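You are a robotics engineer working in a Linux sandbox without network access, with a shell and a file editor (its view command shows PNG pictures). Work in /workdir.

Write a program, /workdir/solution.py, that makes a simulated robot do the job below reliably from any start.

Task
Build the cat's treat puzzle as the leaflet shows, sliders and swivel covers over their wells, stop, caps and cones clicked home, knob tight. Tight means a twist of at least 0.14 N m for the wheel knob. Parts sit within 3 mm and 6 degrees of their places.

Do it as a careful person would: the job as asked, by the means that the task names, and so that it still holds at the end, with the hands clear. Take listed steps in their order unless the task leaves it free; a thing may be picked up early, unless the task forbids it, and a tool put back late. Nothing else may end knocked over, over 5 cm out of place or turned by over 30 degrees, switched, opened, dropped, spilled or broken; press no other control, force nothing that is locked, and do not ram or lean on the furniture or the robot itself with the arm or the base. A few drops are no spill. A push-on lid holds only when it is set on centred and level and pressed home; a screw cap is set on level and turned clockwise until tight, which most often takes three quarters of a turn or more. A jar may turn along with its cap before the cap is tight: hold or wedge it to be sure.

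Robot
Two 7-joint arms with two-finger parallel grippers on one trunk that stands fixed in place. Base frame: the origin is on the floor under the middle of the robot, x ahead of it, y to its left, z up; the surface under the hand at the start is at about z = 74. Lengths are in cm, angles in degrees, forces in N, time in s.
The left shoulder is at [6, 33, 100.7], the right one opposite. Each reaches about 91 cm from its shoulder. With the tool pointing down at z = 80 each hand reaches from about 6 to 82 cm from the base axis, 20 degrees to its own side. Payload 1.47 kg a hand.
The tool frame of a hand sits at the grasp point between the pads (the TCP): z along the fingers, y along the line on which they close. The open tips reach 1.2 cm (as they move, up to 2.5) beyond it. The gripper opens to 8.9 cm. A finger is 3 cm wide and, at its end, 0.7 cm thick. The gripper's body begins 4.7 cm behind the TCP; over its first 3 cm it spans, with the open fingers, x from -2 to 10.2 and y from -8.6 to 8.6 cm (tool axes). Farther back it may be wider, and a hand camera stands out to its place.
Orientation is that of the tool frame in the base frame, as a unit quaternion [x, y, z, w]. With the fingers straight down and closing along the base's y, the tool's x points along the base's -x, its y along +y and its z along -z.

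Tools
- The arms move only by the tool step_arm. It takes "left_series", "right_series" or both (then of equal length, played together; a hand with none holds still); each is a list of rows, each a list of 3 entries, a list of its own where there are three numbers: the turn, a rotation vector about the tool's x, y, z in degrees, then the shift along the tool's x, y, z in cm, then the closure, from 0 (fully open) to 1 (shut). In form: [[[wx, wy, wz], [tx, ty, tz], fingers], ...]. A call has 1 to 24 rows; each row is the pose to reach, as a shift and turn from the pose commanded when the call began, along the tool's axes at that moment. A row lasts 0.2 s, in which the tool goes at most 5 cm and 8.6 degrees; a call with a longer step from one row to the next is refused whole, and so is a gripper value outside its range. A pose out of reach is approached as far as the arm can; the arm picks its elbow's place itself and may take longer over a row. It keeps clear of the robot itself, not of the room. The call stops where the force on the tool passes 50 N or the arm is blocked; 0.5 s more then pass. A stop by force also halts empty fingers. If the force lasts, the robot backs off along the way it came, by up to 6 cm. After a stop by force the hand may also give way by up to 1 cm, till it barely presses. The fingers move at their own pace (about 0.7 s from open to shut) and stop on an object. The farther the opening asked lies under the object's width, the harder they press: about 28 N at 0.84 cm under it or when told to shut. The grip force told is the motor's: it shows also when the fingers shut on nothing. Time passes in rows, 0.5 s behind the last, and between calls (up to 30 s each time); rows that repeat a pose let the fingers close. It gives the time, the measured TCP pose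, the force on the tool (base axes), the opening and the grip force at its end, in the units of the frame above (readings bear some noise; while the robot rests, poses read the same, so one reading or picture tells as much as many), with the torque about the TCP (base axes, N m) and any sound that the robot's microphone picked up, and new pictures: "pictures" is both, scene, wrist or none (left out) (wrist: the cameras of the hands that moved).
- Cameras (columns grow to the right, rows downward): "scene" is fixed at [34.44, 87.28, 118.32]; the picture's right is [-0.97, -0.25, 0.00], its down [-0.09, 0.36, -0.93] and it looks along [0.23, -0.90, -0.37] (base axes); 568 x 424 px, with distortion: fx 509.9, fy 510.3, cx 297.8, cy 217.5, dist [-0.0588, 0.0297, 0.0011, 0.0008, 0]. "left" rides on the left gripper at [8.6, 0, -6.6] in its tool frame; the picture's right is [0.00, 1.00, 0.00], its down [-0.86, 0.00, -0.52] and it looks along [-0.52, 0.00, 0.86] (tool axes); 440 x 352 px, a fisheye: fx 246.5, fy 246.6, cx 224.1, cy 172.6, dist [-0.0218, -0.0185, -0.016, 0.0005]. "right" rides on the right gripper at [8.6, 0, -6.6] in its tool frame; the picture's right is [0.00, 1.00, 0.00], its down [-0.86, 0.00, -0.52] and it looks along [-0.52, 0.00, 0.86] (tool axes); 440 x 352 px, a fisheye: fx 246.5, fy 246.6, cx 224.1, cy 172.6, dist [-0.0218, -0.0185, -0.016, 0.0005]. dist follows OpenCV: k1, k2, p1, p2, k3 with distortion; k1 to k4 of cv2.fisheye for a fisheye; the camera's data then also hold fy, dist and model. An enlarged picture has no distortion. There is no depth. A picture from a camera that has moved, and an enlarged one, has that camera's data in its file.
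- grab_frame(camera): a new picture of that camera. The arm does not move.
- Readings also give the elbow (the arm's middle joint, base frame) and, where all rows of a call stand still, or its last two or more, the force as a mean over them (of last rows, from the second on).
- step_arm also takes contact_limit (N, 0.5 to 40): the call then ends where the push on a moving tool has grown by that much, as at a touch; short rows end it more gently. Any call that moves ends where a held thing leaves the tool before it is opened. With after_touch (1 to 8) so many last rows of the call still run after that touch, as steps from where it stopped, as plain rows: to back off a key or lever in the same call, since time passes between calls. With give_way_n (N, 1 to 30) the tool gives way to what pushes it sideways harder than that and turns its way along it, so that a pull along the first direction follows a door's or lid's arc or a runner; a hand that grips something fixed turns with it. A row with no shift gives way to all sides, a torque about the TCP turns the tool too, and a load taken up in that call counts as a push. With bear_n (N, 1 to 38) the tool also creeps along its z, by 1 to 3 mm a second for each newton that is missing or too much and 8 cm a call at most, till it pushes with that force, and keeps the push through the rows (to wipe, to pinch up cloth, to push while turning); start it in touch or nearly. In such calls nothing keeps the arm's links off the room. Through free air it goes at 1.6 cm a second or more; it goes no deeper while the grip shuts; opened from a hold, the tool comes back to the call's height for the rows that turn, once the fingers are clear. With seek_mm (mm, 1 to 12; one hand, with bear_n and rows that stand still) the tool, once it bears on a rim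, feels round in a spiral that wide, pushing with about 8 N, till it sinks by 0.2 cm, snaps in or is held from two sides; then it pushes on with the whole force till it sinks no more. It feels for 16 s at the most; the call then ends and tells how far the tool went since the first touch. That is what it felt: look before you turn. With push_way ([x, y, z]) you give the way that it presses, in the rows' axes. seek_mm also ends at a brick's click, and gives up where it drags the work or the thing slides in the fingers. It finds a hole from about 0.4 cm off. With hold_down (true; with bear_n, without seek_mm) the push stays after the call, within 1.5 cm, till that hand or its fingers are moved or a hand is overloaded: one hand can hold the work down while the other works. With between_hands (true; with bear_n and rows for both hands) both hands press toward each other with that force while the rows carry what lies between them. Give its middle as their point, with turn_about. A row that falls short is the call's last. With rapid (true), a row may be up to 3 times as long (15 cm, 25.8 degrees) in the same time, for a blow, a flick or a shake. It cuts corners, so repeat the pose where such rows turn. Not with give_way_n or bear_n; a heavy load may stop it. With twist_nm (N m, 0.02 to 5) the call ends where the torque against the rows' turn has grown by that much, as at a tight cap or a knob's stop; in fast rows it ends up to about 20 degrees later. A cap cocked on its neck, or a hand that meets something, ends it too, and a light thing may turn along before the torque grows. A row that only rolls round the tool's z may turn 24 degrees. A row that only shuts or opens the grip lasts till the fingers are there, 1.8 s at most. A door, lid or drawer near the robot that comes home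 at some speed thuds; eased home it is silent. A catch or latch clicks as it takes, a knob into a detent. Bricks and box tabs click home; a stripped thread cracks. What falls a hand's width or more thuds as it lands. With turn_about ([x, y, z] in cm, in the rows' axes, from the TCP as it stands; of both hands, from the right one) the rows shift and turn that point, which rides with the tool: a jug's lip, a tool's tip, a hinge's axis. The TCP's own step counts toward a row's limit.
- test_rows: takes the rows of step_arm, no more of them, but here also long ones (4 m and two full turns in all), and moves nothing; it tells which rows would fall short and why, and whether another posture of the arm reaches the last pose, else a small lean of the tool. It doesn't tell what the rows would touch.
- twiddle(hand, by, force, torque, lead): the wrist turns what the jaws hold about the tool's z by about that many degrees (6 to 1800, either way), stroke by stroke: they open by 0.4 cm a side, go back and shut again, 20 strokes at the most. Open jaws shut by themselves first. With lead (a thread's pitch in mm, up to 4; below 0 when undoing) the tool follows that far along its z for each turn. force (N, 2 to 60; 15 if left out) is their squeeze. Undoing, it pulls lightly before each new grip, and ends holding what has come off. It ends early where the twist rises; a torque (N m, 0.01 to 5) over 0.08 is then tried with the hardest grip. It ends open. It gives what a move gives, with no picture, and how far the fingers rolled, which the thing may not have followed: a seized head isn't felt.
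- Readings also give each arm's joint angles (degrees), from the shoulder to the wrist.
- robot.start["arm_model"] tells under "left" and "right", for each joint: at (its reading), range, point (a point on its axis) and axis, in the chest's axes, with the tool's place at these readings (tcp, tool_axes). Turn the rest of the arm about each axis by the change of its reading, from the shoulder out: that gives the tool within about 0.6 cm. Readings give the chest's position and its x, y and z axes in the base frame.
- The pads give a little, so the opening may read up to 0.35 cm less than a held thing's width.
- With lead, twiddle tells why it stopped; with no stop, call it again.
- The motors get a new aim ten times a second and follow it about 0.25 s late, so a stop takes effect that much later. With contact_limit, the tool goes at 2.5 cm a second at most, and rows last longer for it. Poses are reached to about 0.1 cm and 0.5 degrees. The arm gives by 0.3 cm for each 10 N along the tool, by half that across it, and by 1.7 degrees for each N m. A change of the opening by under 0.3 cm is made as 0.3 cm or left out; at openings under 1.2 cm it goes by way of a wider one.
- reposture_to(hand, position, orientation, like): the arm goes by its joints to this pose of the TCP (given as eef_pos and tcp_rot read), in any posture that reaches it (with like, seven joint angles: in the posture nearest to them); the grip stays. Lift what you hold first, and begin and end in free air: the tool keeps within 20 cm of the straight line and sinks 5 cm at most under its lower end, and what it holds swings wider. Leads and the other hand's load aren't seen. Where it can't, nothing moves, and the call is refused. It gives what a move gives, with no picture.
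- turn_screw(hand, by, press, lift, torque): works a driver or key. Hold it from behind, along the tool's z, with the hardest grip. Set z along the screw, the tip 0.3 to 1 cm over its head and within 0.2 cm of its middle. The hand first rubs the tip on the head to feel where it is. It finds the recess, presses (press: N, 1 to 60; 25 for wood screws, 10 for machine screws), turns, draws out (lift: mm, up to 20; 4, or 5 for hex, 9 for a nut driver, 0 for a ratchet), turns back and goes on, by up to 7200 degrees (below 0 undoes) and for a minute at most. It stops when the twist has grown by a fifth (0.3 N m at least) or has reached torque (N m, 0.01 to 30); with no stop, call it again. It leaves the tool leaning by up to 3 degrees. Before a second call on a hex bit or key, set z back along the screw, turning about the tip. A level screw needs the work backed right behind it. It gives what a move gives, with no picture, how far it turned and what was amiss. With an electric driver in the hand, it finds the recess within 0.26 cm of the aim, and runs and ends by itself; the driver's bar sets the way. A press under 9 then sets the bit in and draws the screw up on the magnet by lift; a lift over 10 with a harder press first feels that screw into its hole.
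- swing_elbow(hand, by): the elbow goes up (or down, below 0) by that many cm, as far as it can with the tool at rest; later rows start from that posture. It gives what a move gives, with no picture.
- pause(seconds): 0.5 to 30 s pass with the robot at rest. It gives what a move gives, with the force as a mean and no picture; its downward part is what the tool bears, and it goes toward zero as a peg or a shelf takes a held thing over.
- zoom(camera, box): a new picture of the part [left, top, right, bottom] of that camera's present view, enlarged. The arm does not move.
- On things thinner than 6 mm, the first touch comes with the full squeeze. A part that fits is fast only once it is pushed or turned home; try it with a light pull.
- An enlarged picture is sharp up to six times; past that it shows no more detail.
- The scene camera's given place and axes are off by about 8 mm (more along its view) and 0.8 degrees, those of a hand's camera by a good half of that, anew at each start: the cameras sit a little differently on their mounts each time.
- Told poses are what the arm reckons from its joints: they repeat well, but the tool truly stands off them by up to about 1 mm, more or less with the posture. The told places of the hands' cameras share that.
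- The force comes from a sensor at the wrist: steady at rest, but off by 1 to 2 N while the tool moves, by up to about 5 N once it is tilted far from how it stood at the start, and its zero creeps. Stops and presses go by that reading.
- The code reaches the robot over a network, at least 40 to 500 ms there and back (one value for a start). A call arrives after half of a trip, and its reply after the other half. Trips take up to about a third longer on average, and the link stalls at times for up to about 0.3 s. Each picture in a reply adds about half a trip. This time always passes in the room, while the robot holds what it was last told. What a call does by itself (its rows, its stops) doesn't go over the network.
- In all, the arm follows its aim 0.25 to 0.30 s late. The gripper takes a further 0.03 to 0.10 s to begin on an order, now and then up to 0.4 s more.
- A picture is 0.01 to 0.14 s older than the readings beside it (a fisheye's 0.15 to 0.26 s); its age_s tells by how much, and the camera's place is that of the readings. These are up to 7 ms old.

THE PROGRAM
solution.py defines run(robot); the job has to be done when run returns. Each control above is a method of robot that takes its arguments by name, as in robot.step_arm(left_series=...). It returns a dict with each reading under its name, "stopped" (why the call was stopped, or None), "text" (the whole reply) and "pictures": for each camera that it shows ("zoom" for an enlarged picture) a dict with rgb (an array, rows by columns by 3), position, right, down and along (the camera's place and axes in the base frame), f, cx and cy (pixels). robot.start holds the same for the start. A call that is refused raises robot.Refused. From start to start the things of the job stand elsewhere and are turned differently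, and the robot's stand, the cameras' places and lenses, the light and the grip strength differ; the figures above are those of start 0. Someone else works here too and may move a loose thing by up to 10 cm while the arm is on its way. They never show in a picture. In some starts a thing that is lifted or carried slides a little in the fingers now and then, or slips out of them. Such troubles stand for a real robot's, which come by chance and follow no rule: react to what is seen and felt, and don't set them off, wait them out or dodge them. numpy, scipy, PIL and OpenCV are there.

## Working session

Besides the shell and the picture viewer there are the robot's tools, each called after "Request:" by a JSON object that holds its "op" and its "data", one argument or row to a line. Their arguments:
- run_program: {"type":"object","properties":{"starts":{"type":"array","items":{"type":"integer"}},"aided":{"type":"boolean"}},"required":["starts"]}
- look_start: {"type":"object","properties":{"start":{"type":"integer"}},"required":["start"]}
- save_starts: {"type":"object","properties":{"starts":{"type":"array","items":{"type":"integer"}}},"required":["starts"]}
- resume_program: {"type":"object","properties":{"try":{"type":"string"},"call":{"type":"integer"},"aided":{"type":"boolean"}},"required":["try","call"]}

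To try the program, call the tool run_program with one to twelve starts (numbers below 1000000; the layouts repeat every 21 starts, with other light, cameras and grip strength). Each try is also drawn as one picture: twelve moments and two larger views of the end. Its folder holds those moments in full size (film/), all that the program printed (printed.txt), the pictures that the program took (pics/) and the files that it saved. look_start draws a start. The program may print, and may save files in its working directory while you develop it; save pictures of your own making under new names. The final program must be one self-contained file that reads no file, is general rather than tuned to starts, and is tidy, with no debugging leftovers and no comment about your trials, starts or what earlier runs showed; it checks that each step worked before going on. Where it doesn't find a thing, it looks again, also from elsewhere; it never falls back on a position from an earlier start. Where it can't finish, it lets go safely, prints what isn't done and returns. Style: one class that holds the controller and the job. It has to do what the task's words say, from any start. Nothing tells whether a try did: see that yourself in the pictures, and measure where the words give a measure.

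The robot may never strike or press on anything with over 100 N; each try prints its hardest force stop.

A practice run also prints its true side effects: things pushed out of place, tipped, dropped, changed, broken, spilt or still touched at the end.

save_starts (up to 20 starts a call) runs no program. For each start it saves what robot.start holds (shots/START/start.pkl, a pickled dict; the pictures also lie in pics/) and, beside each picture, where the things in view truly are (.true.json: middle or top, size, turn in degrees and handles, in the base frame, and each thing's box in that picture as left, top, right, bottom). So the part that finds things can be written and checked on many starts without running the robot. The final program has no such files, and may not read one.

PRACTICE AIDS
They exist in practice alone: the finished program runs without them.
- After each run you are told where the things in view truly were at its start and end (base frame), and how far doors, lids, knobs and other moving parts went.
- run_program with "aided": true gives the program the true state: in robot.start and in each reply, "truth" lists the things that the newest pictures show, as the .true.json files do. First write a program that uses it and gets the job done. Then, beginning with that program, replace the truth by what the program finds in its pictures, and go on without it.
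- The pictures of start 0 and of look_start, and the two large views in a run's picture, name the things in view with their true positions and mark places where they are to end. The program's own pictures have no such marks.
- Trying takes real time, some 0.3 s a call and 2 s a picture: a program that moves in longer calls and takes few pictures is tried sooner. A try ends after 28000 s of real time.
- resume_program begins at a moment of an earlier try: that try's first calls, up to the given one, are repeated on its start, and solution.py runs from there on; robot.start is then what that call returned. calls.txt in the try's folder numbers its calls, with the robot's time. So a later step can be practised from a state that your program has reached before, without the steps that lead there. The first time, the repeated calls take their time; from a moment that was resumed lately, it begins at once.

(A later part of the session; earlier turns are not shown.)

```bash
cd /workdir; cat dev/find.py
```

```text
# ---------------------------------------------------------------- finding things on the table

CELL = 0.4
GRID = np.stack(np.meshgrid(np.arange(16, 108, CELL), np.arange(-72, 80, CELL), indexing="ij"), -1)


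def look_up(chart, points):
    """A chart's values under the points; a chart covers GRID, in cells of any size."""
    size = np.array(chart.shape[:2])
    index = (((np.asarray(points)[..., :2] - GRID[0, 0]) / CELL + 0.5) * size / GRID.shape[:2]).astype(int).clip(0, size - 1)
    return chart[index[..., 0], index[..., 1]]


def disc(radius, cell=CELL):
    reach = int(np.ceil(radius / cell))
    return (np.hypot(*np.mgrid[-reach:reach + 1, -reach:reach + 1]) * cell <= radius).astype(np.uint8)


def silhouette(view, shape, pose):
    mask = np.zeros(view.size[::-1], np.uint8)
    for solid in shape.solids:
        cv2.fillConvexPoly(mask, cv2.convexHull(project(view, apply(pose, solid)).clip(-4000, 4000).astype(np.int32)), 1)
    return mask


def from_above(view, image, z):
    """The picture laid on the level plane at height z, and how well each cell is seen (0 to 1)."""
    points = np.dstack([GRID, np.full(GRID.shape[:2], z)])
    pixels = project(view, points)
    hand = cv2.dilate(silhouette(view, view.hand, view.tool), np.ones((21, 21), np.uint8))
    rays = view.camera[:3, 3] - points
    steepness = rays[..., 2] / norm(rays, axis=2)
    return sample(image, pixels), in_picture(view, pixels) * (sample(hand, pixels) == 0) * (steepness > 0.55) * steepness ** 2


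def find_board(views):
    """The board's pose, from the place and turn at which its edges match the views best."""
    field = weight = 0
    for view in views:
        lab, seen = from_above(view, view.lab, TABLE_Z + BOARD_HEIGHT + 0.3)
        field, weight = field + seen * edge_field(lab, view.grain), weight + seen
    size = [fft.next_fast_len(n) for n in GRID.shape[:2]]
    spectrum = fft.fft2((field / (weight + 0.2)).astype(np.complex64), size)
    level = BOARD.sharp & (np.abs(BOARD.tangents[:, 2]) < 0.1) & (BOARD.points[:, 2] > -0.1) & (BOARD.points[:, 2] < 1)
    level &= (BOARD.left[:, 2] > 0.9) | (BOARD.right[:, 2] > 0.9)
    guesses = []
    for yaw in range(0, 360, 3):
        points, tangents = (v[level] @ rot("z", yaw).T for v in (BOARD.points, BOARD.tangents))
        template = np.zeros(size, np.complex64)
        np.add.at(template, tuple(np.round(points[:, :2] / CELL).astype(int).T), (tangents[:, 0] - 1j * tangents[:, 1]) ** 2)
        scores = fft.ifft2(spectrum * fft.fft2(template).conj()).real[:GRID.shape[0], :GRID.shape[1]]
        scores = cv2.GaussianBlur(scores, (0, 0), 1)
        guesses.append((scores.max(), *GRID[np.unravel_index(scores.argmax(), scores.shape)], yaw))
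    _, x, y, yaw = max(guesses)
    return flat(x, y, TABLE_Z + BOARD_HEIGHT, yaw)


def table_colour(views):
    shots = [from_above(view, view.rgb, TABLE_Z) for view in views]
    colours = np.vstack([rgb[seen > 0] for rgb, seen in shots])
    return np.median(colours[colours[:, 0] > 1.35 * colours[:, 2]], axis=0)


def tint(rgb, table):
    """log(red / green), log(blue / green) and log(green) of colours, less those of the table."""
    logs = np.log((rgb + 0.02) / (table + 0.02))
    return logs[..., [0, 2, 1]] - logs[..., [1]] * [1, 1, 0]


def colour_of(tints):
    """The index of the nearest of the named colours."""
    return np.stack([norm(tints[..., :2] - colour, axis=-1) for colour in COLOURS.values()]).argmin(0)


def has_colour(own, ground, name):
    """Whether a tint is the named colour; glare and shade may have changed its strength, but not its hue."""
    seen, wanted = (complex(*np.subtract(colour, COLOURS["grey"])) for colour in (own[:2], COLOURS.get(name, (0, 0))))
    if name in ("grey", "black"):
        return abs(seen) < 0.4 and (name == "grey" or own[2] < ground[2] - 0.3)
    return abs(seen / wanted) > 0.35 and abs(np.angle(seen / wanted, deg=True)) < 28


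def table_charts(views, z, dimmest=-0.9):
    """The cells that some view shows as bare wood, and those that some view shows as white."""
    bare, pale = np.zeros((2, *GRID.shape[:2]), np.uint8)
    for view in views:
        rgb, seen = from_above(view, view.rgb, z)
        tints = tint(rgb, view.table)
        labels, brightness = colour_of(tints), tints[..., 2]
        bare |= cv2.morphologyEx(np.uint8((labels == 0) & (brightness > dimmest) & (seen > 0)), cv2.MORPH_OPEN, disc(0.6))
        pale |= (labels == 1) & (brightness > -0.5) & (seen > 0)
    _, patches, sizes, _ = cv2.connectedComponentsWithStats(bare)
    return np.uint8(patches == 1 + sizes[1:, cv2.CC_STAT_AREA].argmax()), pale


def filled(bare):
    """A chart of the bare table with the holes closed that small things leave in it."""
    return cv2.morphologyEx(np.pad(bare, 20), cv2.MORPH_CLOSE, disc(6))[20:-20, 20:-20]


def stranger_heights(bare, pale, known):
    """Safe heights for what is neither table nor kit: small things, white leaflets that lean back, and tall things."""
    inside = np.maximum.accumulate(bare, 0) & np.maximum.accumulate(bare, 1)
    strange = cv2.morphologyEx(inside & (1 - bare) & (1 - known), cv2.MORPH_OPEN, disc(0.8))
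    _, patches, sizes, _ = cv2.connectedComponentsWithStats(strange)
    large = np.uint8(strange & (sizes[patches, cv2.CC_STAT_AREA] * CELL ** 2 > 40))
    large = cv2.morphologyEx(large, cv2.MORPH_CLOSE, disc(2))
    white = cv2.blur(np.float32(pale & large), (15, 15)) > 0.5 * cv2.blur(np.float32(large), (15, 15))
    depth = np.zeros(bare.shape)
    for row in range(1, len(depth)):
        depth[row] = (depth[row - 1] + CELL) * large[row]
    heights = np.maximum(np.where(white, np.minimum(2.7 * depth, 30), 25.0 * large), 4.5 * (strange & (1 - large)))
    return np.float32(heights).repeat(2, 0).repeat(2, 1)


def spots(views, kinds, z):
    """For each kind, the places where a patch of its colour and size stands out, the likeliest first."""
    shares, weight = dict.fromkeys([*COLOURS, "black"], 0), 0.02
    for view in views:
        rgb, seen = from_above(view, view.rgb, z + 1)
        tints = tint(rgb, view.table)
        labels, level = colour_of(tints), np.uint8((tints[..., 2] * 50 + 180).clip(0, 255))
        coolness = np.uint8(((tints[..., 1] - tints[..., 0]) * 100 + 100).clip(0, 255))
        masks = {name: labels == index for index, name in enumerate(COLOURS)}
        masks["grey"] = masks["grey"] * ((np.float32(coolness) - cv2.medianBlur(coolness, 37)) / 8).clip(0, 1)
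        masks["black"] = (labels <= 1) * ((cv2.medianBlur(level, 15) - np.float32(level)) / 20 - 0.5).clip(0, 1)
        for name, mask in masks.items():
            shares[name] += seen * mask
        weight += seen
    found = []
    for kind in kinds:
        inner, gap, outer = disc(kind.patch), disc(kind.shape.radius + 0.5), disc(kind.shape.radius + 2)
        inside, near, far = (cv2.filter2D(shares[kind.colour] / weight, -1, k.astype(float)) for k in (inner, gap, outer))
        contrast = cv2.GaussianBlur(inside / inner.sum() - 1.5 * (far - near) / (outer.sum() - gap.sum()), (0, 0), 1.5)
        peaks = (contrast == cv2.dilate(contrast, disc(kind.patch + 1))) & (contrast > 0.12)
        found.append(np.insert(GRID[peaks][np.argsort(-contrast[peaks])], 2, z + 1, axis=1))
    return found


def colour_match(view, kind, pose, blockers=()):
    """How well the part's outline holds one patch of the part's colour (0 to 1)."""
    inside = silhouette(view, kind.shape, pose)
    reach = 2 * int(0.8 * pixels_per_cm(view, pose[:3, 3])) + 1
    near = cv2.dilate(inside, np.ones((reach, reach), np.uint8))
    for shape, where in [(view.hand, view.tool), *blockers]:
        near &= 1 - silhouette(view, shape, where)
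    tints, whole, inside = tint(view.rgb[near > 0], view.table), inside.sum(), inside[near > 0] > 0
    if min(inside.sum(), (~inside).sum()) < 10 or inside.sum() < 0.3 * whole:
        return 0.0
    own, ground = np.median(tints[inside], axis=0), np.median(tints[~inside], axis=0)
    if not has_colour(own, ground, kind.colour):
        return 0.0
    scale = [1, 1, 1 if kind.colour == "black" else 0.2]
    patch = norm((tints - own) * scale, axis=1) < norm((tints - ground) * scale, axis=1)
    return (patch & inside).sum() / (patch | inside).sum()


def refit(view, shape, pose, sigma, turns, sinks=(), axes=np.eye(3), blockers=(), enough=0.88):
    """Fit a shape from where it is expected; if its edges are not all there, also from shifted, sunken and turned poses."""
    best = fit([view], shape, pose, sigma, axes=axes, blockers=blockers)
    starts = [raised(pose, -sink) for sink in (0, *sinks)] + [nudged(pose, np.r_[0, 0, 0, np.radians(turn)], axes) for turn in turns]
    for start in [] if best.share > enough else starts:
        _, start = best_shift(view, shape, start, 2.5 * max(sigma[:3]), blockers, keep_height=sigma[2] < 0.5 * sigma[0])
        result = fit([view], shape, start, sigma, axes=axes, blockers=blockers)
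        best = result if result.share > best.share + 0.03 else best
    return best


def examine(view, kind, point, ground, rests, blockers=()):
    """The pose of a part that shows near a point and has one of the resting poses on the height `ground`, with a score from 0 to 1."""
    eye, guesses = view.camera[:3, 3], []
    for rest in rests:
        x, y, _ = eye + (point - eye) * (ground + apply(rest, kind.shape.centre)[2] - eye[2]) / (point[2] - eye[2])
        for yaw in np.arange(0, max(kind.period, 1) if is_upright(rest) else 360, 12):
            guesses.append(best_shift(view, kind.shape, flat(x, y, ground, yaw) @ rest, 1.5, blockers))
    sigma = (0.4, 0.4, 0.08, 0.5, 0.5, 15)
    results = [fit([view], kind.shape, pose, sigma, (0.5, *FINE), blockers=blockers) for _, pose in sorted(guesses, key=lambda guess: -guess[0])[:4]]
    best = max(results, key=lambda result: result.share * (0.1 + colour_match(view, kind, result.pose, blockers)))
    best = refit(view, kind.shape, best.pose, sigma, [(0, 0, -6), (0, 0, 6)], blockers=blockers)
    score = np.sqrt(best.share * colour_match(view, kind, best.pose, blockers)) * (best.seen > 8)
    return Record(kind=kind, pose=best.pose, score=score, views=[])


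def colour_patch(view, kind, point, alike):
    """The largest patch of a part's colour round a point, and the pixels in front of the things that are `alike` in colour."""
    free, unclear = 1 - silhouette(view, view.hand, view.tool), np.zeros(view.size[::-1], np.uint8)
    for shape, pose in alike:
        unclear |= silhouette(view, shape, pose)
    margin = disc(0.15 * pixels_per_cm(view, point), 1)
    free, unclear = cv2.erode(free, margin), free & cv2.dilate(unclear, margin)
    near = cv2.circle(0 * free, np.int32(project(view, point)).tolist(), int((kind.shape.radius + 3) * pixels_per_cm(view, point)), 1, -1)
    tints = tint(view.rgb, view.table)
    if kind.colour == "black":
        own = (colour_of(tints) <= 1) & (tints[..., 2] < np.median(tints[near > 0, 2]) - 0.6)
    else:
        own = colour_of(tints) == list(COLOURS).index(kind.colour)
    _, patches, sizes, _ = cv2.connectedComponentsWithStats(cv2.medianBlur(near & free & own & ~unclear, 3))
    return np.uint8(patches == 1 + np.r_[sizes[1:, cv2.CC_STAT_AREA], 0].argmax()), unclear


def triangulate(views, pixels, near):
    return least_squares(lambda p: np.concatenate([p - near, *(project(view, p) - pixel for view, pixel in zip(views, pixels))]), near).x


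def examine_tumbled(views, kind, point, alike, hints):
    """Poses in which a part may lie, any way round, near a point, from its colour and edges in several views, with scores from 0 to 1."""
    shape, patches = kind.shape, [colour_patch(view, kind, point, alike) for view in views]
    shown = [patch.sum() > 30 for patch, _ in patches]
    if all(shown):
        point = triangulate(views, [np.argwhere(patch).mean(0)[::-1] for patch, _ in patches], point)
    elif not (alike or any(shown)):
        return []

    def overlap(pose, unknown):
        """How well the outline holds the patches, in the best view above all; where colour tells nothing, it counts as `unknown`."""
        outlines = [silhouette(view, shape, pose) for view in views]
        shares = [(cv2.countNonZero(outline & patch) + unknown * cv2.countNonZero(outline & unclear)) / (1 + cv2.countNonZero(outline | patch))
                  for outline, (patch, unclear) in zip(outlines, patches)]
        return (max(shares) + np.mean(shares)) / 2

    def shifted(pose):
        scores, poses = zip(*[best_shift(view, shape, pose, 2.5) for view in views])
        pixels = [project(view, moved[:3, 3]) for view, moved in zip(views, poses)]
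        pose = rigid(triangulate(views, pixels, pose[:3, 3]), pose[:3, :3])
        return np.mean(scores) * overlap(pose, 0.8), pose

    turns = [rot("ZXZ", (yaw, tilt, spin)) for tilt, spin in product(range(0, 91 if kind.hole else 181, 15), range(0, max(kind.period, 1), 20))
             for yaw in np.linspace(0, 360, 1 + int(22 * np.sin(np.radians(tilt))), endpoint=False)]
    guesses = sorted((rigid(point - turn @ shape.points.mean(0), turn) for turn in turns), key=lambda pose: tilt_of(pose) / 2000 - overlap(pose, 0.8))
    guesses = hints + guesses[:10] + [pose for _, pose in sorted(map(shifted, guesses[:90]), key=lambda guess: -guess[0])[:14]]
    results = [fit(views, shape, pose, (0.6, 0.6, 0.6, 15, 15, 15), COARSE[2:]) for pose in guesses]
    scores = np.array([np.sqrt(result.share * overlap(result.pose, result.share)) for result in results])
    found = np.array([result.share * result.seen + 1 for result in results])
    scores *= (found / found[scores > 0.8 * scores.max() - 1e-6].max()).clip(0, 1) ** 0.3  # a plain back side explains fewer edges
    return [Record(kind=kind, pose=result.pose @ flat(0, 0, 0, 0 if kind.period else -spin_of(result.pose)), score=score)
            for result, score in zip(results, scores)]


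def nearest_views(views, point):
    """The views that show a point, the nearest first."""
    showing = [view for view in views if not blocked(view, point[None], grow=0.3)[0]]
    return sorted(showing, key=lambda view: norm(view.camera[:3, 3] - point))


def shows_hole(view, kind, pose):
    """Whether the upper end of a standing drum is darker within the radius of its hole than round it."""
    radii = 0.7 * kind.hole, (kind.hole + kind.widths[0] / 2) / 2
    inner, outer = (sample(view.rgb, project(view, apply(pose, circle(0, 0, kind.height, radius)))[None])[0].sum(1) for radius in radii)
    return np.median(inner / (outer + 0.01)) < 0.7


def sight_board(view, board, depths):
    """The board as one view shows it, when the camera may be off along its view by any of `depths`."""
    guesses = sorted((best_shift(view, BOARD, raised(board, depth), 2.0) for depth in depths), key=lambda guess: -guess[0])
    poses = [fit([view], BOARD, pose, (2, 2, 2, 0.2, 0.2, 3), (0.45, 0.3, 0.2)).pose for _, pose in guesses[:2]]
    return max((fit([view], BOARD, pose, (2, 2, 2, 3, 3, 3)) for pose in poses), key=lambda result: result.share)


def solve_mount(views, board, board_z):
    """The camera's true place on the tool, from views of the board: (mount, board's pose, number of views that agree)."""
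    arm_play = np.diag(np.r_[[0.04] * 3, np.radians([0.1] * 3)] ** 2)
    mount, agreeing = np.eye(4), 0
    for depths in (np.arange(-2.4, 2.5, 0.6), (-0.4, 0, 0.4), (0,)):
        seen = [(view.tool, sight_board(remounted(view, mount), board, depths)) for view in views]
        seen = [(tool, result.pose, np.linalg.cholesky(inv(inv(result.firmness + np.eye(6)) + arm_play)).T)
                for tool, result in seen if result.share > 0.4 and result.seen > 300]
        if not seen:
            break

        def unpack(x):
            return nudged(rigid(CAMERA), x[:6]) @ rigid(-CAMERA), nudged(board, np.r_[x[6:9], 0, 0, x[9]])

        def errors(x):
            change, pose = unpack(x)
            misses = [weight @ difference(tool @ change @ inv(tool) @ shown, pose) for tool, shown, weight in seen]
            return np.concatenate([*misses, x[:3] / 0.8, x[3:6] / 0.015, [(pose[2, 3] - board_z) / 0.02]])

        result = least_squares(errors, least_squares(errors, np.zeros(10), loss="soft_l1").x, loss="cauchy", f_scale=2)
        change, board = unpack(result.x)
        mount, agreeing = change @ mount, (norm(result.fun[:6 * len(seen)].reshape(-1, 6), axis=1) < 5).sum()
    return mount, board, agreeing
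```

```bash
cd /workdir; cat dev/core.py
```

```text
"""Builds the cat's treat puzzle with two arms and their hand cameras.

Lengths are in cm, angles in degrees, poses are 4 x 4 matrices in the base frame.
"""
from contextlib import suppress
from functools import lru_cache
from itertools import dropwhile, product, takewhile
from types import SimpleNamespace as Record

import cv2
import numpy as np
from numpy.linalg import inv, norm
from scipy import fft
from scipy.optimize import least_squares
from scipy.spatial import ConvexHull
from scipy.spatial.transform import Rotation

HANDS = ("left", "right")
SIDE = {"left": 1, "right": -1}
TABLE_Z = 74.0
FULL_GAP = 8.88
UP = np.array([0.0, 0.0, 1.0])
GIVE = np.array([0.018, 0.018, 0.04])  # how far the arm gives for each newton
AIM_SHORT = 0.04  # a held part comes down a hair more to the camera's side than it shows
THREAD_PITCH = 0.15
TIGHT = 0.25  # N m, with a margin over the 0.14 that the knob needs


# ---------------------------------------------------------------- poses

def rot(axis, degrees):
    return Rotation.from_euler(axis, degrees, degrees=True).as_matrix()


def rigid(point=(0, 0, 0), turn=None):
    pose = np.eye(4)
    pose[:3, 3] = point
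    if turn is not None:
        pose[:3, :3] = turn
    return pose


def flat(x, y, z, yaw=0.0):
    return rigid((x, y, z), rot("z", yaw))


def raised(pose, height):
    return rigid(UP * height) @ pose


def swung(pose, point, degrees):
    """The pose turned about the upright line through a point."""
    return flat(*point, degrees) @ rigid(-point) @ pose


def tilt_of(pose):
    return np.degrees(np.arccos(np.clip(pose[2, 2], -1, 1)))


def is_upright(pose):
    return tilt_of(pose) < 38


def spin_of(pose):
    """The turn about its own axis that a part had before it was tipped about a level x axis."""
    return azimuth(pose[2, [1, 0]])


def apply(pose, points):
    return np.asarray(points, float) @ pose[:3, :3].T + pose[:3, 3]


def nudged(pose, step, axes=np.eye(3)):
    """The pose shifted (cm) and turned (radians) about its own origin, along the given axes."""
    turn = Rotation.from_rotvec(axes @ step[3:]).as_matrix()
    return rigid(pose[:3, 3] + axes @ step[:3], turn @ pose[:3, :3])


def difference(pose, origin, axes=np.eye(3)):
    """The step by which `origin` has to be nudged to become `pose`."""
    turn = Rotation.from_matrix(pose[:3, :3] @ origin[:3, :3].T).as_rotvec()
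    return np.r_[(pose[:3, 3] - origin[:3, 3]) @ axes, turn @ axes]


def wrap(degrees, period=360.0):
    return (degrees + period / 2) % period - period / 2


def azimuth(vector):
    return np.degrees(np.arctan2(vector[1], vector[0]))


def angle_between(a, b):
    return np.degrees(Rotation.from_matrix(a[:3, :3].T @ b[:3, :3]).magnitude())


def hand_turn(heading, pitch):
    """Tool axes with the camera on the side of `heading` and the fingers pitched toward that side."""
    return rot("z", heading) @ np.diag([1.0, -1.0, -1.0]) @ rot("y", pitch)


def heading_of(tool):
    return azimuth(tool[:3, 1]) + 90


def pitch_of(tool):
    return np.degrees(np.arcsin(tool[2, 0]))


# ---------------------------------------------------------------- shapes

def circle(x, y, z, radius, count=32):
    angles = (np.arange(count) + 0.5) * 2 * np.pi / count
    return np.stack([x + radius * np.cos(angles), y + radius * np.sin(angles), np.full(count, z)], -1)


def lathe(x, y, profile, count=32):
    return np.vstack([circle(x, y, z, radius, count) for radius, z in profile])


def rounded(radius, foot, top, fillet):
    """Profile of a cylinder with a rounded top edge."""
    arc = np.radians([0, 30, 60, 90])
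    return [(radius, foot)] + list(zip(radius - fillet * (1 - np.cos(arc)), top - fillet * (1 - np.sin(arc))))


def box(xs, ys, zs):
    return np.array(list(product(xs, ys, zs)), float)


def rounded_box(half_x, half_y, foot, top, corner, fillet):
    return np.vstack([lathe(sx * (half_x - corner), sy * (half_y - corner), rounded(corner, foot, top, fillet), 16)
                      for sx, sy in product((-1, 1), repeat=2)])


def make_shape(solids, rims=(), step=0.2):
    """A union of convex solids and rims of holes (loop, normal), with sample points along all edges."""
    planes, edges = [], []
    for index, points in enumerate(solids):
        hull = ConvexHull(points)
        normals = hull.equations[:, :3]
        planes.append(np.unique(np.round(hull.equations, 6), axis=0))
        for face, (corners, neighbours) in enumerate(zip(hull.simplices, hull.neighbors)):
            for j, other in enumerate(neighbours):
                if other > face and normals[face] @ normals[other] < 1 - 1e-7:
                    edges.append((points[corners[j - 1]], points[corners[j - 2]], normals[face], normals[other], index))
    for loop, normal in rims:
        edges += [(a, b, normal, normal, -1) for a, b in zip(loop, np.roll(loop, 1, 0))]
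    start, end, left, right, owner = (np.array(column) for column in zip(*edges))
    length = norm(end - start, axis=1)
    count = np.maximum(1, np.round(length / step)).astype(int)
    edge = np.repeat(np.arange(len(edges)), count)
    along = np.concatenate([(np.arange(n) + 0.5) / n for n in count])[:, None]
    corners = np.vstack(solids)
    centre = (corners.min(0) + corners.max(0)) / 2
    return Record(
        solids=solids, planes=planes, corners=corners, centre=centre, radius=norm(corners - centre, axis=1).max(),
        balls=[(s.mean(0), norm(s - s.mean(0), axis=1).max()) for s in solids],
        points=start[edge] + (end - start)[edge] * along, tangents=((end - start) / length[:, None])[edge],
        left=left[edge], right=right[edge], owner=owner[edge], weight=(length / count / step)[edge].clip(0, 1),
        sharp=((left * right).sum(1) < 0.75)[edge] | (owner[edge] < 0))


def hidden(shape, eye, points, owner=None, grow=-0.02):
    """Which of the points the shape hides from the eye (all in the shape's frame)."""
    result = np.zeros(len(points), bool)
    rays = points - eye
    rays = rays / norm(rays, axis=1, keepdims=True)
    for index, (planes, (middle, radius)) in enumerate(zip(shape.planes, shape.balls)):
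        offset = middle - eye
        near = offset @ offset - (rays @ offset) ** 2 < (radius + 2 * abs(grow)) ** 2
        near &= ~result if owner is None else ~result & (owner != index)
        if not near.any():
            continue
        at_eye = planes[:, :3] @ eye + planes[:, 3] - grow
        at_point = points[near] @ planes[:, :3].T + planes[:, 3] - grow
        crossing = at_eye / np.where(at_eye == at_point, 1e-9, at_eye - at_point)
        enters = np.where((at_eye > 0) & (at_point <= 0), crossing, 0).max(1)
        leaves = np.where((at_eye <= 0) & (at_point > 0), crossing, 1).min(1)
        result[near] = (enters < leaves) & ~((at_eye > 0) & (at_point > 0)).any(1)
    return result


# ---------------------------------------------------------------- the kit, as the leaflet shows it

BOARD_HEIGHT = 2.2
BOARD_HALF = (15.0, 10.5)
TRACK_Y = -7.53
TRACK_HEIGHT = 0.94
BAY_X = 8.76
SLIDER_WELLS = [(-11.8 + 5.2 * i, TRACK_Y) for i in range(4)]
COVER_WELLS = [(-12.2 + 4.8 * i, 4.4) for i in range(3)]
PINS = [(x, 8.4) for x, _ in COVER_WELLS]
RINGS = [(-11.8, -1.32), (-5.6, -1.32)]
PEGS = [(0.6 + 4.2 * i, -1.82) for i in range(4)]
POST = (7.8, 5.36)


def board_shape():
    solids = [box((-15, 15), (-10.5, 10.5), (-1.95, 0))]
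    solids += [lathe(x, y, [(1.71, 0), (1.71, 0.49), (1.56, 0.64)]) for x, y in RINGS]
    solids += [lathe(x, y, [(0.4, 0), (0.4, 1.9), (0.3, 2.0)], 16) for x, y in PINS]
    solids += [lathe(x, y, [(0.455, 0), (0.455, 0.9), (0.355, 1.0)], 16) for x, y in PEGS]
    solids += [lathe(*POST, [(0.48, 0), (0.48, 2.7)], 16), lathe(*POST, [(0.375, 2.7), (0.375, 3.76)], 16)]
    for side in (-1, 1):
        lip, inner, outer = (TRACK_Y + side * half for half in (1.77, 2.27, 2.78))
        solids += [box((-14.6, 11.6), (inner, outer), (0, TRACK_HEIGHT)),
                   box((-14.13, 6.4), (lip, inner), (0.7, TRACK_HEIGHT))]
    solids += [box(xs, (TRACK_Y - 2.27, TRACK_Y + 2.27), (0, TRACK_HEIGHT)) for xs in ((-14.6, -14.13), (11.12, 11.6))]
    rims = [(circle(x, y, 0, 1.295), UP) for x, y in SLIDER_WELLS + COVER_WELLS]
    rims += [(circle(x, y, 0.64, 1.295), UP) for x, y in RINGS]
    return make_shape(solids, rims, step=0.3)


BOARD = board_shape()
SHAPES = {
    "slider": make_shape([rounded_box(2.0, 2.2, 0, 0.57, 0.3, 0.07), lathe(0, 0, rounded(0.8, 0.57, 2.58, 0.23))]),
    "stop": make_shape([rounded_box(2.15, 2.2, 0, 0.98, 0.1, 0.07), rounded_box(1.3, 0.7, 0.98, 2.58, 0.16, 0.14)]),
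    "cover": make_shape(
        [np.vstack([lathe(0, 0.2, rounded(1.9, 0, 0.67, 0.05)), lathe(0, 4.2, rounded(0.97, 0, 0.67, 0.05))]),
         lathe(0, 4.2, rounded(1.2, 0, 0.7, 0.05)), lathe(0, 0, rounded(0.7, 0.67, 2.39, 0.24))],
        [(circle(0, 4.2, 0.7, 0.445), UP)]),
    "cap": make_shape([lathe(0, 0, rounded(1.0, 0, 1.6, 0.17))]),
    "hat": make_shape([lathe(0, 0, rounded(2.1, 0, 2.8, 0.17))]),
    "cone": make_shape([lathe(0, 0, [(1.1, 0), (1.1, 1.8), (0.555, 3.77), (0.47, 3.92), (0.34, 3.98)])]),
    "wheel": make_shape([lathe(0, 0, [(4.1, 0), (4.1, 1.2)], 48), lathe(0, 0, [(1.3, 1.2), (1.3, 2.55)])],
                        [(circle(0, 0, 1.2, 3.8, 48), UP), (circle(0, 0, 2.55, 0.555), UP)]),
    "knob": make_shape([lathe(0, 0, rounded(1.5, 0, 1.8, 0.18))]),
}

COLOURS = {  # log(red / green) and log(blue / green), less those of the table
    "wood": (0, 0), "grey": (-0.23, 0.36), "red": (0.85, 0.25), "yellow": (0.01, -1.0), "green": (-0.85, -0.22),
    "blue": (-0.73, 0.92), "orange": (0.38, -0.4), "purple": (0.12, 1.0), "teal": (-1.0, 0.39)}


def grounded(shape, turn):
    """The shape's pose when it is turned so, touches the ground and has its middle over the origin."""
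    middle = turn @ shape.centre
    return rigid((-middle[0], -middle[1], -(shape.corners @ turn[2]).min()), turn)


def resting(shape, tilt, spin=0):
    """The shape's pose on the ground when it is spun about its axis and then tipped about x."""
    return grounded(shape, rot("x", tilt) @ rot("z", spin))


def make_kind(name, count, colour, patch, period, widths, floor, lies=False, wall=0.0, hole=0.0):
    """A kind of part.

    `patch` is the radius of its colour seen from above and `period` the turn that maps it onto itself (0: round).
    It is `widths` wide between the fingers (one: at any heading; two: across its y and its x), down to the height `floor`.
    A drum, which can lie on its side, is straight up to the height `wall`; `lies` tells that it may do so from the outset.
    Where a drum's ends look alike, the lower one has a hole of the radius `hole`.
    """
    form = name.split()[-1]
    shape = SHAPES[form]
    upright, lying = resting(shape, 0), resting(shape, 90)
    return Record(name=name, form=form, shape=shape, count=count, colour=colour, patch=patch, period=period,
                  widths=widths, floor=floor, wall=wall, hole=hole, height=shape.corners[:, 2].max(),
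                  pivot=(0, 4.2 if form == "cover" else 0, 0), bears=11 if period == 0 else 5,
                  usual=[upright] + lies * [lying], rests=[upright] + bool(wall) * [lying])


SLIDER_COLOURS = ("red", "yellow", "green", "blue")
KINDS = {kind.name: kind for kind in [
    *(make_kind(colour + " slider", 1, colour, 2.0, 180, (1.6,), 1.15) for colour in SLIDER_COLOURS),
    make_kind("stop", 1, "grey", 2.1, 180, (1.4, 2.6), 1.25),
    make_kind("cover", 3, "orange", 1.8, 360, (1.4,), 0.95),
    make_kind("cap", 3, "black", 1.0, 0, (2.0,), 0.3, wall=1.45, hole=0.42),
    make_kind("hat", 2, "purple", 2.0, 0, (4.2,), 1.2, wall=2.6, hole=1.75),
    make_kind("cone", 4, "teal", 1.3, 0, (2.2,), 0.4, wall=1.85, lies=True),
    make_kind("wheel", 1, "grey", 3.8, 0, (2.6,), 1.45),
    make_kind("knob", 1, "red", 1.4, 0, (3.0,), 0.3, wall=1.6, hole=0.4)]}


def make_step(name, place, seat, entry, rests_at=0.0):
    """A part goes to `place` on the board, where its foot ends at the height `seat`.

    It first meets the board at the height `entry`, and stays `rests_at` over its seat until it is pressed or screwed home.
    """
    return Record(kind=KINDS[name], pose=flat(*place, seat), entry=entry, rests_at=rests_at)


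STEPS = [
    *(make_step(colour + " slider", well, 0, TRACK_HEIGHT) for colour, well in zip(SLIDER_COLOURS, SLIDER_WELLS)),
    make_step("stop", (BAY_X, TRACK_Y), 0, TRACK_HEIGHT, 0.2),
    *(make_step("cover", (x, y - 4.2), 0, 2.0) for x, y in PINS),
    *(make_step("cap", pin, 0.78, 2.0, 0.25) for pin in PINS),
    *(make_step("hat", ring, 0, 0.64) for ring in RINGS),
    *(make_step("cone", peg, 0, 1.0, 0.25) for peg in PEGS),
    make_step("wheel", POST, 0, 3.76),
    make_step("knob", POST, 2.7, 3.76, 0.92)]


def is_in_place(step, pose):
    """Whether a pose on the board is well within what is allowed; parts that slide or swivel can be set more closely."""
    allowed = {"slider": (0.13, 0.25), "cover": 0.2}.get(step.kind.form, 0.3)
    turn = wrap(azimuth(pose[:3, 0]), step.kind.period) if step.kind.period else 0
    return norm((pose - step.pose)[:2, 3] / allowed) < 1 and abs(turn) < 3.5


# ---------------------------------------------------------------- the hand

CAMERA = np.array([8.6, 0.0, -6.6])


def tip_depth(gap):
    """How far the finger tips reach beyond the TCP; they swing on links."""
    return np.sqrt(5.5 ** 2 - (gap / 2 - 0.9) ** 2) - 3.0


@lru_cache(maxsize=None)
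def hand_shape(gap):
    """Fingers, links and palm as the hand's camera sees them; the first six solids are the finger ends."""
    tip, half = tip_depth(gap), max(gap / 2, 0.005)
    ends, rest = [], [box((-3.8, 3.8), (-5.5, 5.5), (-9, -5.6))]
    for side in (-1, 1):
        pad, blade, rib = (side * (half + depth) for depth in (0.22, 0.73, 1.37))
        ends += [box((-1.46, 1.46), (side * half, pad), (tip - 3.4, tip - 0.06)),
                 box((-1.5, 1.5), (pad, blade), (tip - 3.4, tip)),
                 box((-0.9, 0.9), (blade, rib), (tip - 3.4, tip - 1.17))]
        rest.append(np.vstack([box((-1.5, 1.5), (side * half, side * (half + 1.9)), (tip - 3.2,)),
                               box((-1.7, 1.7), (side * half, side * (half + 3.6)), (tip - 5.6,)),
                               box((-1.9, 1.9), (side * 1.0, side * 5.5), (-7.0,))]))
    return make_shape(ends + rest, step=0.15)


# ---------------------------------------------------------------- pictures

def make_view(picture, tool, gap, mount):
    """A picture with its camera's pose; `mount` corrects the told pose, in the tool's frame."""
    axes = np.stack([picture["right"], picture["down"], picture["along"]], 1)
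    rgb = cv2.GaussianBlur(picture["rgb"].astype(np.float32) / 255, (0, 0), 0.7)
    view = Record(
        rgb=rgb, lab=cv2.cvtColor(rgb, cv2.COLOR_RGB2Lab), size=np.array(rgb.shape[1::-1]),
        focal=np.array([picture["f"], picture.get("fy", picture["f"])]), middle=np.array([picture["cx"], picture["cy"]]),
        fisheye=picture.get("dist"), told=rigid(picture["position"], Rotation.from_matrix(axes).as_matrix()),
        tool=tool, hand=hand_shape(round(gap, 1)))
    view.grain = max(0.25, float(np.median(norm(np.diff(view.lab, axis=1), axis=2))))
    return remounted(view, mount)


def remounted(view, mount):
    return Record(**{**vars(view), "camera": view.tool @ mount @ inv(view.tool) @ view.told})


def project(view, points):
    local = apply(inv(view.camera), points)
    if view.fisheye is None:
        return view.middle + view.focal * local[..., :2] / np.maximum(local[..., 2:], 1e-3)
    across = np.maximum(norm(local[..., :2], axis=-1), 1e-9)
    angle = np.minimum(np.arctan2(across, local[..., 2]), 1.3)
    bent = angle * (1 + sum(k * angle ** (2 * i + 2) for i, k in enumerate(view.fisheye[:4])))
    return view.middle + view.focal * local[..., :2] * (bent / across)[..., None]


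def in_picture(view, pixels, border=4):
    inside = ((pixels > border) & (pixels < view.size - 1 - border)).all(-1)
    if view.fisheye is not None:
        angles = (pixels - view.middle) / view.focal
        inside &= (norm(angles, axis=-1) < 0.92) & (angles[..., 1] < 0.52)
    return inside


def sample(image, pixels):
    pixels = pixels.astype(np.float32)
    return cv2.remap(image, pixels[..., 0], pixels[..., 1], cv2.INTER_LINEAR, borderMode=cv2.BORDER_REPLICATE)


def blocked(view, points, blockers=(), grow=0.06):
    """Which points are out of the picture or behind the hand or another (shape, pose)."""
    result = ~in_picture(view, project(view, points))
    for shape, pose in [(view.hand, view.tool), *blockers]:
        back, open_ = inv(pose), np.flatnonzero(~result)
        result[open_] = hidden(shape, apply(back, view.camera[:3, 3]), apply(back, points[open_]), grow=grow)
    return result


def visible_edges(view, shape, pose, blockers=()):
    """Indices of the shape's edge samples that the view shows as an outline or a crease."""
    eye = apply(inv(pose), view.camera[:3, 3])
    left, right = (((eye - shape.points) * normals).sum(1) > 0 for normals in (shape.left, shape.right))
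    index = np.flatnonzero((left ^ right) | (left & right & shape.sharp))
    index = index[in_picture(view, project(view, apply(pose, shape.points[index])))]
    index = index[~hidden(shape, eye, shape.points[index], shape.owner[index])]
    if shape is view.hand:
        return index[(shape.owner[index] < 6) & (shape.points[index, 2] > shape.corners[:, 2].max() - 2.2)]
    return index[~blocked(view, apply(pose, shape.points[index]), blockers, grow=0.02)]


def edge_pixels(view, shape, pose, index):
    """The samples' places in space and in the picture, and the edges' normals there."""
    points = apply(pose, shape.points[index])
    pixels = project(view, points)
    along = project(view, points + 0.01 * shape.tangents[index] @ pose[:3, :3].T) - pixels
    along /= norm(along, axis=1, keepdims=True) + 1e-12
    return points, pixels, along[:, ::-1] * [1, -1]


def pixels_per_cm(view, points):
    return view.focal[0] / np.median(norm(np.atleast_2d(points) - view.camera[:3, 3], axis=1))


LAB_WEIGHTS = np.float32([0.8, 1, 1])
FINE = (0.3, 0.2, 0.12, 0.08, 0.05, 0.05)
COARSE = (0.8, 0.6, 0.45) + FINE


def edge_profiles(view, pixels, normals, reach, pitch):
    """Edge strength along each normal, in units of the picture's grain."""
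    count = int(np.ceil(reach / pitch)) + 2
    offsets = np.arange(-count, count + 1) * pitch
    lines = pixels[:, None] + offsets[:, None] * normals[:, None]
    sideways = (normals[:, ::-1] * [1, -1])[:, None]
    colours = sum(sample(view.lab, lines + shift * sideways) for shift in (-1.5, 0, 1.5)) / 3
    return offsets[1:-1], norm((colours[:, 2:] - colours[:, :-2]) * LAB_WEIGHTS, axis=2) / (2 * pitch * view.grain)


def nearest_edges(view, pixels, normals, reach):
    """Offset and strength of the most likely edge along each normal."""
    pitch = 0.5 if reach < 8 else 1.0
    offsets, strength = edge_profiles(view, pixels, normals, reach, pitch)
    middle = strength[:, 1:-1]
    peaks = (middle >= strength[:, :-2]) & (middle > strength[:, 2:])
    best = np.where(peaks, np.sqrt(middle) * np.exp(-(offsets[1:-1] / reach) ** 2), 0).argmax(1)
    rows = np.arange(len(best))
    before, peak, after = (strength[rows, best + k] for k in range(3))
    fine = (0.5 * (before - after) / np.minimum(before - 2 * peak + after, -1e-6)).clip(-1, 1)
    return offsets[best + 1] + pitch * fine, np.where(peaks[rows, best], peak, 0)


def edge_equations(view, shape, pose, reach, axes=np.eye(3), blockers=()):
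    """Normal equations for the step that brings the shape's edges onto the view's, and how many of them were found."""
    index = visible_edges(view, shape, pose, blockers)
    if len(index) < 5:
        return np.zeros((6, 6)), np.zeros(6), 0.0, 0.0
    points, pixels, normals = edge_pixels(view, shape, pose, index)
    scale = pixels_per_cm(view, points)
    span = max(2.0, reach * scale)
    offsets, strength = nearest_edges(view, pixels, normals, span)
    slope = np.stack([((project(view, points + 1e-3 * axis) - pixels) * normals).sum(1) / 1e-3 for axis in axes.T], 1)
    jacobian = np.hstack([slope, np.cross((points - pose[:3, 3]) @ axes, slope)])
    spread = max(0.6, span / 3)
    weight = shape.weight[index] * ((strength - 1.5) / 4).clip(0, 1) / (1 + (offsets / spread) ** 2) ** 2 / (2 * spread) ** 2
    found = shape.weight[index] @ ((strength > 2.5) & (np.abs(offsets) < max(0.9, 0.035 * scale)))
    return jacobian.T @ (jacobian * weight[:, None]), jacobian.T @ (weight * offsets), found, shape.weight[index].sum()


def fit(views, shape, pose, sigma, reaches=FINE, axes=np.eye(3), blockers=(), prior=None):
    """Move a shape until its edges lie on the pictures' edges.

    `sigma` tells how far it may shift (cm) and turn (degrees) along `axes` from `prior`.
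    Gives the pose, the share of the edges that were found, how many samples were in view, and how firmly they hold it.
    """
    prior = pose if prior is None else prior
    stiffness = 1 / np.maximum(np.r_[sigma[:3], np.radians(sigma[3:])], 1e-6) ** 2
    for reach in reaches:
        matrix, vector, found, seen = map(sum, zip(*[edge_equations(v, shape, pose, reach, axes, blockers) for v in views]))
        step = np.linalg.solve(matrix + np.diag(stiffness), vector - stiffness * difference(pose, prior, axes))
        pose = nudged(pose, step, axes)
    return Record(pose=pose, share=found / max(seen, 1e-6), seen=seen, firmness=matrix)


def edge_field(lab, grain):
    """Each pixel's edge direction as a complex number (at twice the angle), of length 0 to 1 by its strength."""
    dx, dy = (cv2.Sobel(lab, -1, *order) * (LAB_WEIGHTS / 8) for order in ((1, 0), (0, 1)))
    field = (dx * dx - dy * dy).sum(2) + 2j * (dx * dy).sum(2)
    power = np.abs(field) + 1e-9
    return field / power * np.sqrt(power) / (np.sqrt(power) + 6 * grain)


def best_shift(view, shape, pose, reach, blockers=(), keep_height=True):
    """Slide a shape across the picture by up to `reach` cm to where its edges match best: (score, pose)."""
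    index = visible_edges(view, shape, pose, blockers)
    if len(index) < 5:
        return 0.0, pose
    points, pixels, normals = edge_pixels(view, shape, pose, index)
    if not hasattr(view, "field"):
        view.field = edge_field(view.lab, view.grain).astype(np.complex64)
    span = int(np.ceil(reach * pixels_per_cm(view, points)))
    field = np.pad(view.field, span)
    wanted = (normals[:, 0] - 1j * normals[:, 1]) ** 2 * shape.weight[index]
    scores = sum(field[v:v + 2 * span + 1, u:u + 2 * span + 1] * np.complex64(w)
                 for (u, v), w in zip(np.round(pixels).astype(int), wanted)).real
    row, column = np.unravel_index(scores.argmax(), scores.shape)
    middle = points.mean(0)
    ways = np.eye(3)[:2] if keep_height else view.camera[:3, :2].T
    slope = (project(view, middle + 0.01 * ways) - project(view, middle)).T / 0.01
    shift = np.linalg.solve(slope, [column - span, row - span]) @ ways
    return scores[row, column] / shape.weight[index].sum(), rigid(shift) @ pose
```

```bash
cd /workdir; cat dev/plan.py; cat dev/t11.py; cat dev/run_slip.py; cat dev/ed.py
```

```text
# ---------------------------------------------------------------- room and reach

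FINE_CELL, FINE_SIZE = CELL / 2, 2 * np.array(GRID.shape[:2])
WRIST_BACK, WRIST_OFFSET, UPPER_ARM, FOREARM, ARM_LENGTH = 24.7, 7.6, 29.8, 35.1, 63.7
APPROACH_GAP, RELEASE_GAP = 1.4, 0.8
MARGINS = (1.3, 0.85, 0.45, 0.0)  # round the hand's body; the smaller ones serve only where there is no more room
HEAD_DOWN = 179.9  # a hair short of half a turn, so that the pose still tells its spin


def paint(chart, shape, pose):
    """Raise a fine chart of heights to the tops of a shape's solids."""
    for solid in shape.solids:
        points = apply(pose, solid)
        corners = ((points[:, :2] - GRID[0, 0] + CELL / 2) / FINE_CELL - 0.5)[:, ::-1]
        mask = cv2.fillConvexPoly(np.zeros(chart.shape, np.uint8), cv2.convexHull(np.int32(corners * 16)), 1, shift=4)
        chart[mask > 0] = chart[mask > 0].clip(points[:, 2].max(), None)
    return chart


def make_room(heights, margin):
    """Charts of heights with margins for the fingers, for the hand's body and for the wrist."""
    coarse = cv2.dilate(heights, np.ones((2, 2), np.uint8))[1::2, 1::2]
    return Record(heights=heights, near=cv2.dilate(heights, disc(0.25, FINE_CELL)),
                  far=cv2.dilate(coarse, disc(margin)), wide=cv2.dilate(coarse, disc(6)))


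def surface(xs, ys, zs, step):
    """Points on the faces of a box."""
    axes = [np.linspace(low, high, 1 + int(np.ceil(abs(high - low) / step))) for low, high in (xs, ys, zs)]
    points = box(*axes)
    return points[((points == points.min(0)) | (points == points.max(0))).any(1)]


@lru_cache(maxsize=None)
def hand_points(gap):
    """Points on the fingers and points on the rest of the hand."""
    tip, half = tip_depth(gap), gap / 2
    fingers = np.vstack([surface((-1.5, 1.5), (half, half + 0.73), (tip - 2.4, tip), 0.6),
                         surface((-0.9, 0.9), (half + 1.0, half + 1.38), (tip - 2.4, tip - 1.17), 0.6),
                         surface((-1.6, 1.6), (half, half + 2.0), (tip - 4.4, tip - 3.0), 0.8)])
    links = surface((-1.9, 1.9), (half + 0.5, half + 4.2), (-6.5, tip - 5.4), 1.3)
    body = [surface((-3.8, 3.8), (-5.5, 5.5), (-16, -5.2), 1.6), surface((6.5, 10.2), (-3, 3), (-11, -4.7), 1.3),
            surface((-6.3, -3.8), (-3, 3), (-13.5, -9.5), 2), links, links * [1, -1, 1]]
    return np.vstack([fingers, fingers * [1, -1, 1]]), np.vstack(body)


def wrist_of(tools, shoulder):
    """Where the arm's wrist joint lies: it is set off from the tool's axis toward the arm."""
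    axis = tools[..., :3, 2]
    behind = tools[..., :3, 3] - WRIST_BACK * axis
    inward = (shoulder - behind) * [1, 1, 0]
    inward = inward - axis * (inward * axis).sum(-1, keepdims=True)
    return behind + WRIST_OFFSET * inward / (norm(inward, axis=-1, keepdims=True) + 1e-9)


def stretch_of(tool, shoulder):
    return norm(wrist_of(tool, shoulder) - shoulder)


def clearance(room, tool, gap, shoulder):
    """How far the hand could sink before it comes too near to anything."""
    fingers, body = (apply(tool, points) for points in hand_points(round(gap, 1)))
    wrist = wrist_of(tool, shoulder)
    return min((fingers[:, 2] - look_up(room.near, fingers)).min() - 0.08, (body[:, 2] - look_up(room.far, body)).min() - 0.7,
               wrist[2] - look_up(room.wide, wrist) - 7)


def strain(tools, shoulder):
    """How awkward tool poses are for the arm; infinite where it does not get there."""
    wrist = wrist_of(tools, shoulder)
    reach = wrist - shoulder
    stretch = norm(reach, axis=-1)
    at_wrist = np.arccos(((stretch ** 2 + FOREARM ** 2 - UPPER_ARM ** 2) / (2 * stretch * FOREARM)).clip(-1, 1))
    forearm = np.degrees(np.arcsin(reach[..., 2] / stretch) - at_wrist) + 77
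    out = tools[..., :3, 3] - shoulder
    bearing = np.arctan2(out[..., 1], out[..., 0])
    twist = np.abs(wrap(np.degrees(np.arctan2(tools[..., 1, 1], tools[..., 0, 1]) - bearing) + 90))
    lean = np.degrees(np.arccos(-tools[..., 2, 2].clip(-1, 1)))
    outward = tools[..., 0, 2] * np.cos(bearing) + tools[..., 1, 2] * np.sin(bearing)
    cost = (twist / 100) ** 2 + lean / 15 + (stretch - 59).clip(0) ** 2 / 8 + (30 - stretch).clip(0) / 5
    bend = forearm - np.degrees(np.arctan2(outward, -tools[..., 2, 2]))
    cost += ((28 - bend).clip(0) / 10) ** 2 + ((15 - bend).clip(0) / 3) ** 2 + (bend - 85).clip(0) / 10 + np.sin(np.radians(lean)) - outward
    cost += (np.abs(wrist[..., 1]) - 50).clip(0) / 2 + (-np.degrees(bearing) * np.sign(shoulder[1]) - 55).clip(0) / 2
    return np.where((stretch < ARM_LENGTH) & (stretch > 20) & (twist < 140), cost, np.inf)


def tip_pose(point, heading, pitch, gap, inset=0.375):
    """The tool's pose with the lowest edge of its finger tips at the point's height, and the tips over the point."""
    turn = hand_turn(heading, pitch)
    along = (inset - 1.5) * np.clip(pitch / 45, -1, 1)
    rise = (1.5 - abs(along)) * abs(np.sin(np.radians(pitch)))
    return rigid(point + UP * rise - turn @ [along, 0, tip_depth(gap)], turn)


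def middle_of(part):
    return apply(part.pose, part.kind.shape.centre)


def settled(kind, pose, spin=0):
    """The pose on a level ground, over the origin, in which a part would be put down with the same side up; head down, it takes any spin."""
    tilt = tilt_of(pose)
    if tilt < (38 if kind.wall else 75):
        return resting(kind.shape, 0)
    if tilt > (142 if kind.wall else 160):
        return resting(kind.shape, HEAD_DOWN, spin)
    return resting(kind.shape, 90 if kind.wall else tilt, 90 * round(spin_of(pose) / 90) if kind.period else spin_of(pose))


def righted(kind, rest):
    """A resting pose tipped back toward upright, by a quarter turn at most."""
    return resting(kind.shape, max(0, tilt_of(rest) - 90), spin_of(rest))


def pad_overlap(kind, hold, width):
    """Over what length the pads bear on a drum's wall or on an upright handle."""
    length = kind.wall or kind.height - 0.2
    along = apply(inv(hold), np.linspace((0, 0, 0), (0, 0, length), 30))
    return length * np.mean((np.abs(along[:, 0]) < 1.5) & (np.abs(along[:, 2] - tip_depth(width) + 1.5) < 1.5))


def holds(kind, pose, end, cramped):
    """Ways to hold a part that is to rest as in `end` afterwards; where it is `cramped`, also higher up.

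    Each has the tool's pose in the part's frame, the width between the fingers, a cost, and the height
    from which the part has to fall at the end because the finger tips stand out under it.
    """
    rest, up = settled(kind, pose, spin_of(end)), end[2, :3]
    waist = apply(rest, UP * max(kind.wall, 0.6) / 2)
    if is_upright(rest):
        low, high = kind.floor, (kind.wall or kind.height) - 0.7
        turns = range(0, 360, 90 if len(kind.widths) > 1 else 6 if cramped else 15)
        ways = [(turn, kind.widths[turn // 90 % len(kind.widths)], waist[:2]) for turn in turns]
    else:
        low, high = 0.2, waist[2] - 0.3
        ways = [(turn, np.ptp(apply(rest, kind.shape.corners)[:, 0]), (0, waist[1])) for turn in (90, 270)]
    result = []
    if rest[2, :3] @ up > 0.78:
        if kind.wall and abs(up[2]) < 0.5:
            ways += [(turn, kind.height, (0, 0)) for turn in (0, 180)]
        stances = [(pitch, 0) for pitch in range(0, 51, 10)] + list(product((0, 10, 30, 40) if cramped else (0, 10), (-0.95, 0.95)))
        for (heading, width, place), (pitch, aside), height in product(ways, stances, np.linspace(low, high, 3 if cramped else 1)):
            tool = tip_pose(np.r_[place, height] + rot("z", heading)[:, 0] * aside, heading, pitch, width)
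            result.append(Record(tool=inv(rest) @ tool, width=width, cost=5 * abs(aside) + 2 * (height - low), fall=0))
        return [hold for hold in result if not (kind.wall or is_upright(rest)) or pad_overlap(kind, hold.tool, hold.width) > 0.35]
    for (heading, width, place), pitch in product(ways, (-35, -30, 55, 60)):
        tool = inv(rest) @ tip_pose(np.r_[place, low], heading, pitch, width)
        spare = (apply(tool, box((-1.5, 1.5), (0,), (tip_depth(width),))) @ up).min() - (kind.shape.corners @ up).min() - 0.15
        spare = spare if kind.wall else min(spare, 0)
        tries = [Record(tool=rigid(-up * (spare + fall)) @ tool, width=width, cost=3 * fall, fall=fall) for fall in (0, 0.2, 0.4, 0.6)]
        result += [hold for hold in tries if tool[:3, 2] @ up < -0.4 and (not kind.wall or pad_overlap(kind, hold.tool, width) > 0.42)][:1]
    return result
# replay of look_round searches: t11.py run:n ...
exec(open('/workdir/dev/show.py').read().split("if __name__")[0])
import re
def stub(D,info):
    b=PuzzleBuilder.__new__(PuzzleBuilder)
    b.shoulder={'left':np.array([6,33,100.7]),'right':np.array([6,-33,100.7])}
    b.board=info['board']; b.strangers=D['strangers'].copy(); b.bare=D['bare']; b.table_z=info['z']; b.aim=None; b.bad_aims=[]; b.held=None; b.ghosts=[]
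    b.loose=[Record(kind=KINDS[n],pose=p,score=1,views=[]) for n,p in info['loose']]; b.fitted=[Record(kind=KINDS[n],pose=p) for n,p in info['fitted']]
    return b
if __name__=='__main__':
  ims=[];L=[];DD={}
  for a in sys.argv[1:]:
    run,ns=a.split(':'); run=run.replace('_','_start'); D=load(run); log=open(f'/workdir/runs/{run}/log.txt').read()
    for n in ns.split(','):
        n,name,pt=next(m.groups() for m in re.finditer(r'look_round #(\d+) ([a-z ]+) \[(.*)\]',log) if int(m[1])>=int(n)); n=int(n); pt=np.array(pt.split(),float); kind=KINDS[name]
        vs=[getview(D,k) for k in sorted(D['byn']) if k>n][:3] if False else [getview(D,k) for k in [k for k in sorted(D['byn']) if k>n][:3]]
        b=stub(D,vs[0].info); b.look_down=lambda *a:vs; c=len(b.loose); res=[]
        om=b.make_out
        def mo(*a,**k):
            r=om(*a,**k); res.append(r); return r
        b.make_out=mo; t=time.time(); b.look_round(kind,pt)
        f=lambda p:'%s%.2f/%.0f'%(middle_of(p).round(1),p.score,tilt_of(p.pose))
        print(run[-7:],n,name,'%.0fs'%(time.time()-t),'FOUND',[f(p) for p in b.loose[c:]],'others',[f(p) for p in sorted(res,key=lambda p:-p.score)[:3] if p.score>.4 and all(norm(middle_of(p)-middle_of(q))>1.5 for q in b.loose[c:])],flush=True)
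        p=(b.loose[c:] or [max(res,key=lambda p:p.score)])[0]; m=middle_of(p)
        for v in (p.views*2)[:2]:
            im=overlay(v,[(kind.shape,p.pose,(0,255,0))],22/pixels_per_cm(v,m),crop=(m,130)); ims.append(im if im.size else np.zeros((9,9,3),np.uint8)); L.append('%s %d %.2f'%(run[-2:],n,p.score))
  montage(ims,6,labels=L)
def run(robot):
    S=instrument(robot); b=PuzzleBuilder(robot); t=time.time(); P=PuzzleBuilder; seen=set(); rng=np.random.default_rng(int(abs(robot.start['left_eef_pos'][0])*100))
    import builtins
    globals()['print']=lambda *a,**k:(builtins.print(*a,**k) if 'file' in k or 'rouble' not in str(a[0]) else None)
    ol=P.lower
    def lower(self,step,place):
        if step.kind.form not in seen:
            seen.add(step.kind.form); h=self.held.hand; d=rng.uniform(-1.0,0.4) if step.kind.form!='wheel' else 2.8
            self.shift(h,-UP*d,step=.5,contact_limit=4); self.set_gap(h,self.held.width+.8); self.set_gap(h,0,rows=4); S.say('!! SLIP',step.kind.name,'%.1f gap %.2f'%(d,self.gap(h)))
        return ol(self,step,place)
    P.lower=lower
    def screw(self): self.clicked=True
    P.screw=screw
    try:
        for hand in HANDS: b.park(hand)
        for i in (0,4,5,8,11,13,17,18): print(STEPS[i].kind.name,b.do(STEPS[i]),end='; ')
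    except Exception: S.say(traceback.format_exc()); print('CRASH')
    finally:
        S.say('END calls',S.n,'real %.0f cpu %.0f'%(time.time()-t,time.process_time())); dump(S,b)
def sub(path, old, new, count=1):
    path='/workdir/dev/'+path+'.py'; s=open(path).read()
    assert old in s, (path, old[:60])
    open(path,'w').write(s.replace(old,new,count))
def cut(path, start, end, new):
    path='/workdir/dev/'+path+'.py'; s=open(path).read(); i=s.index(start); j=s.index(end,i) if end else len(s)
    open(path,'w').write(s[:i]+new+s[j:])
```

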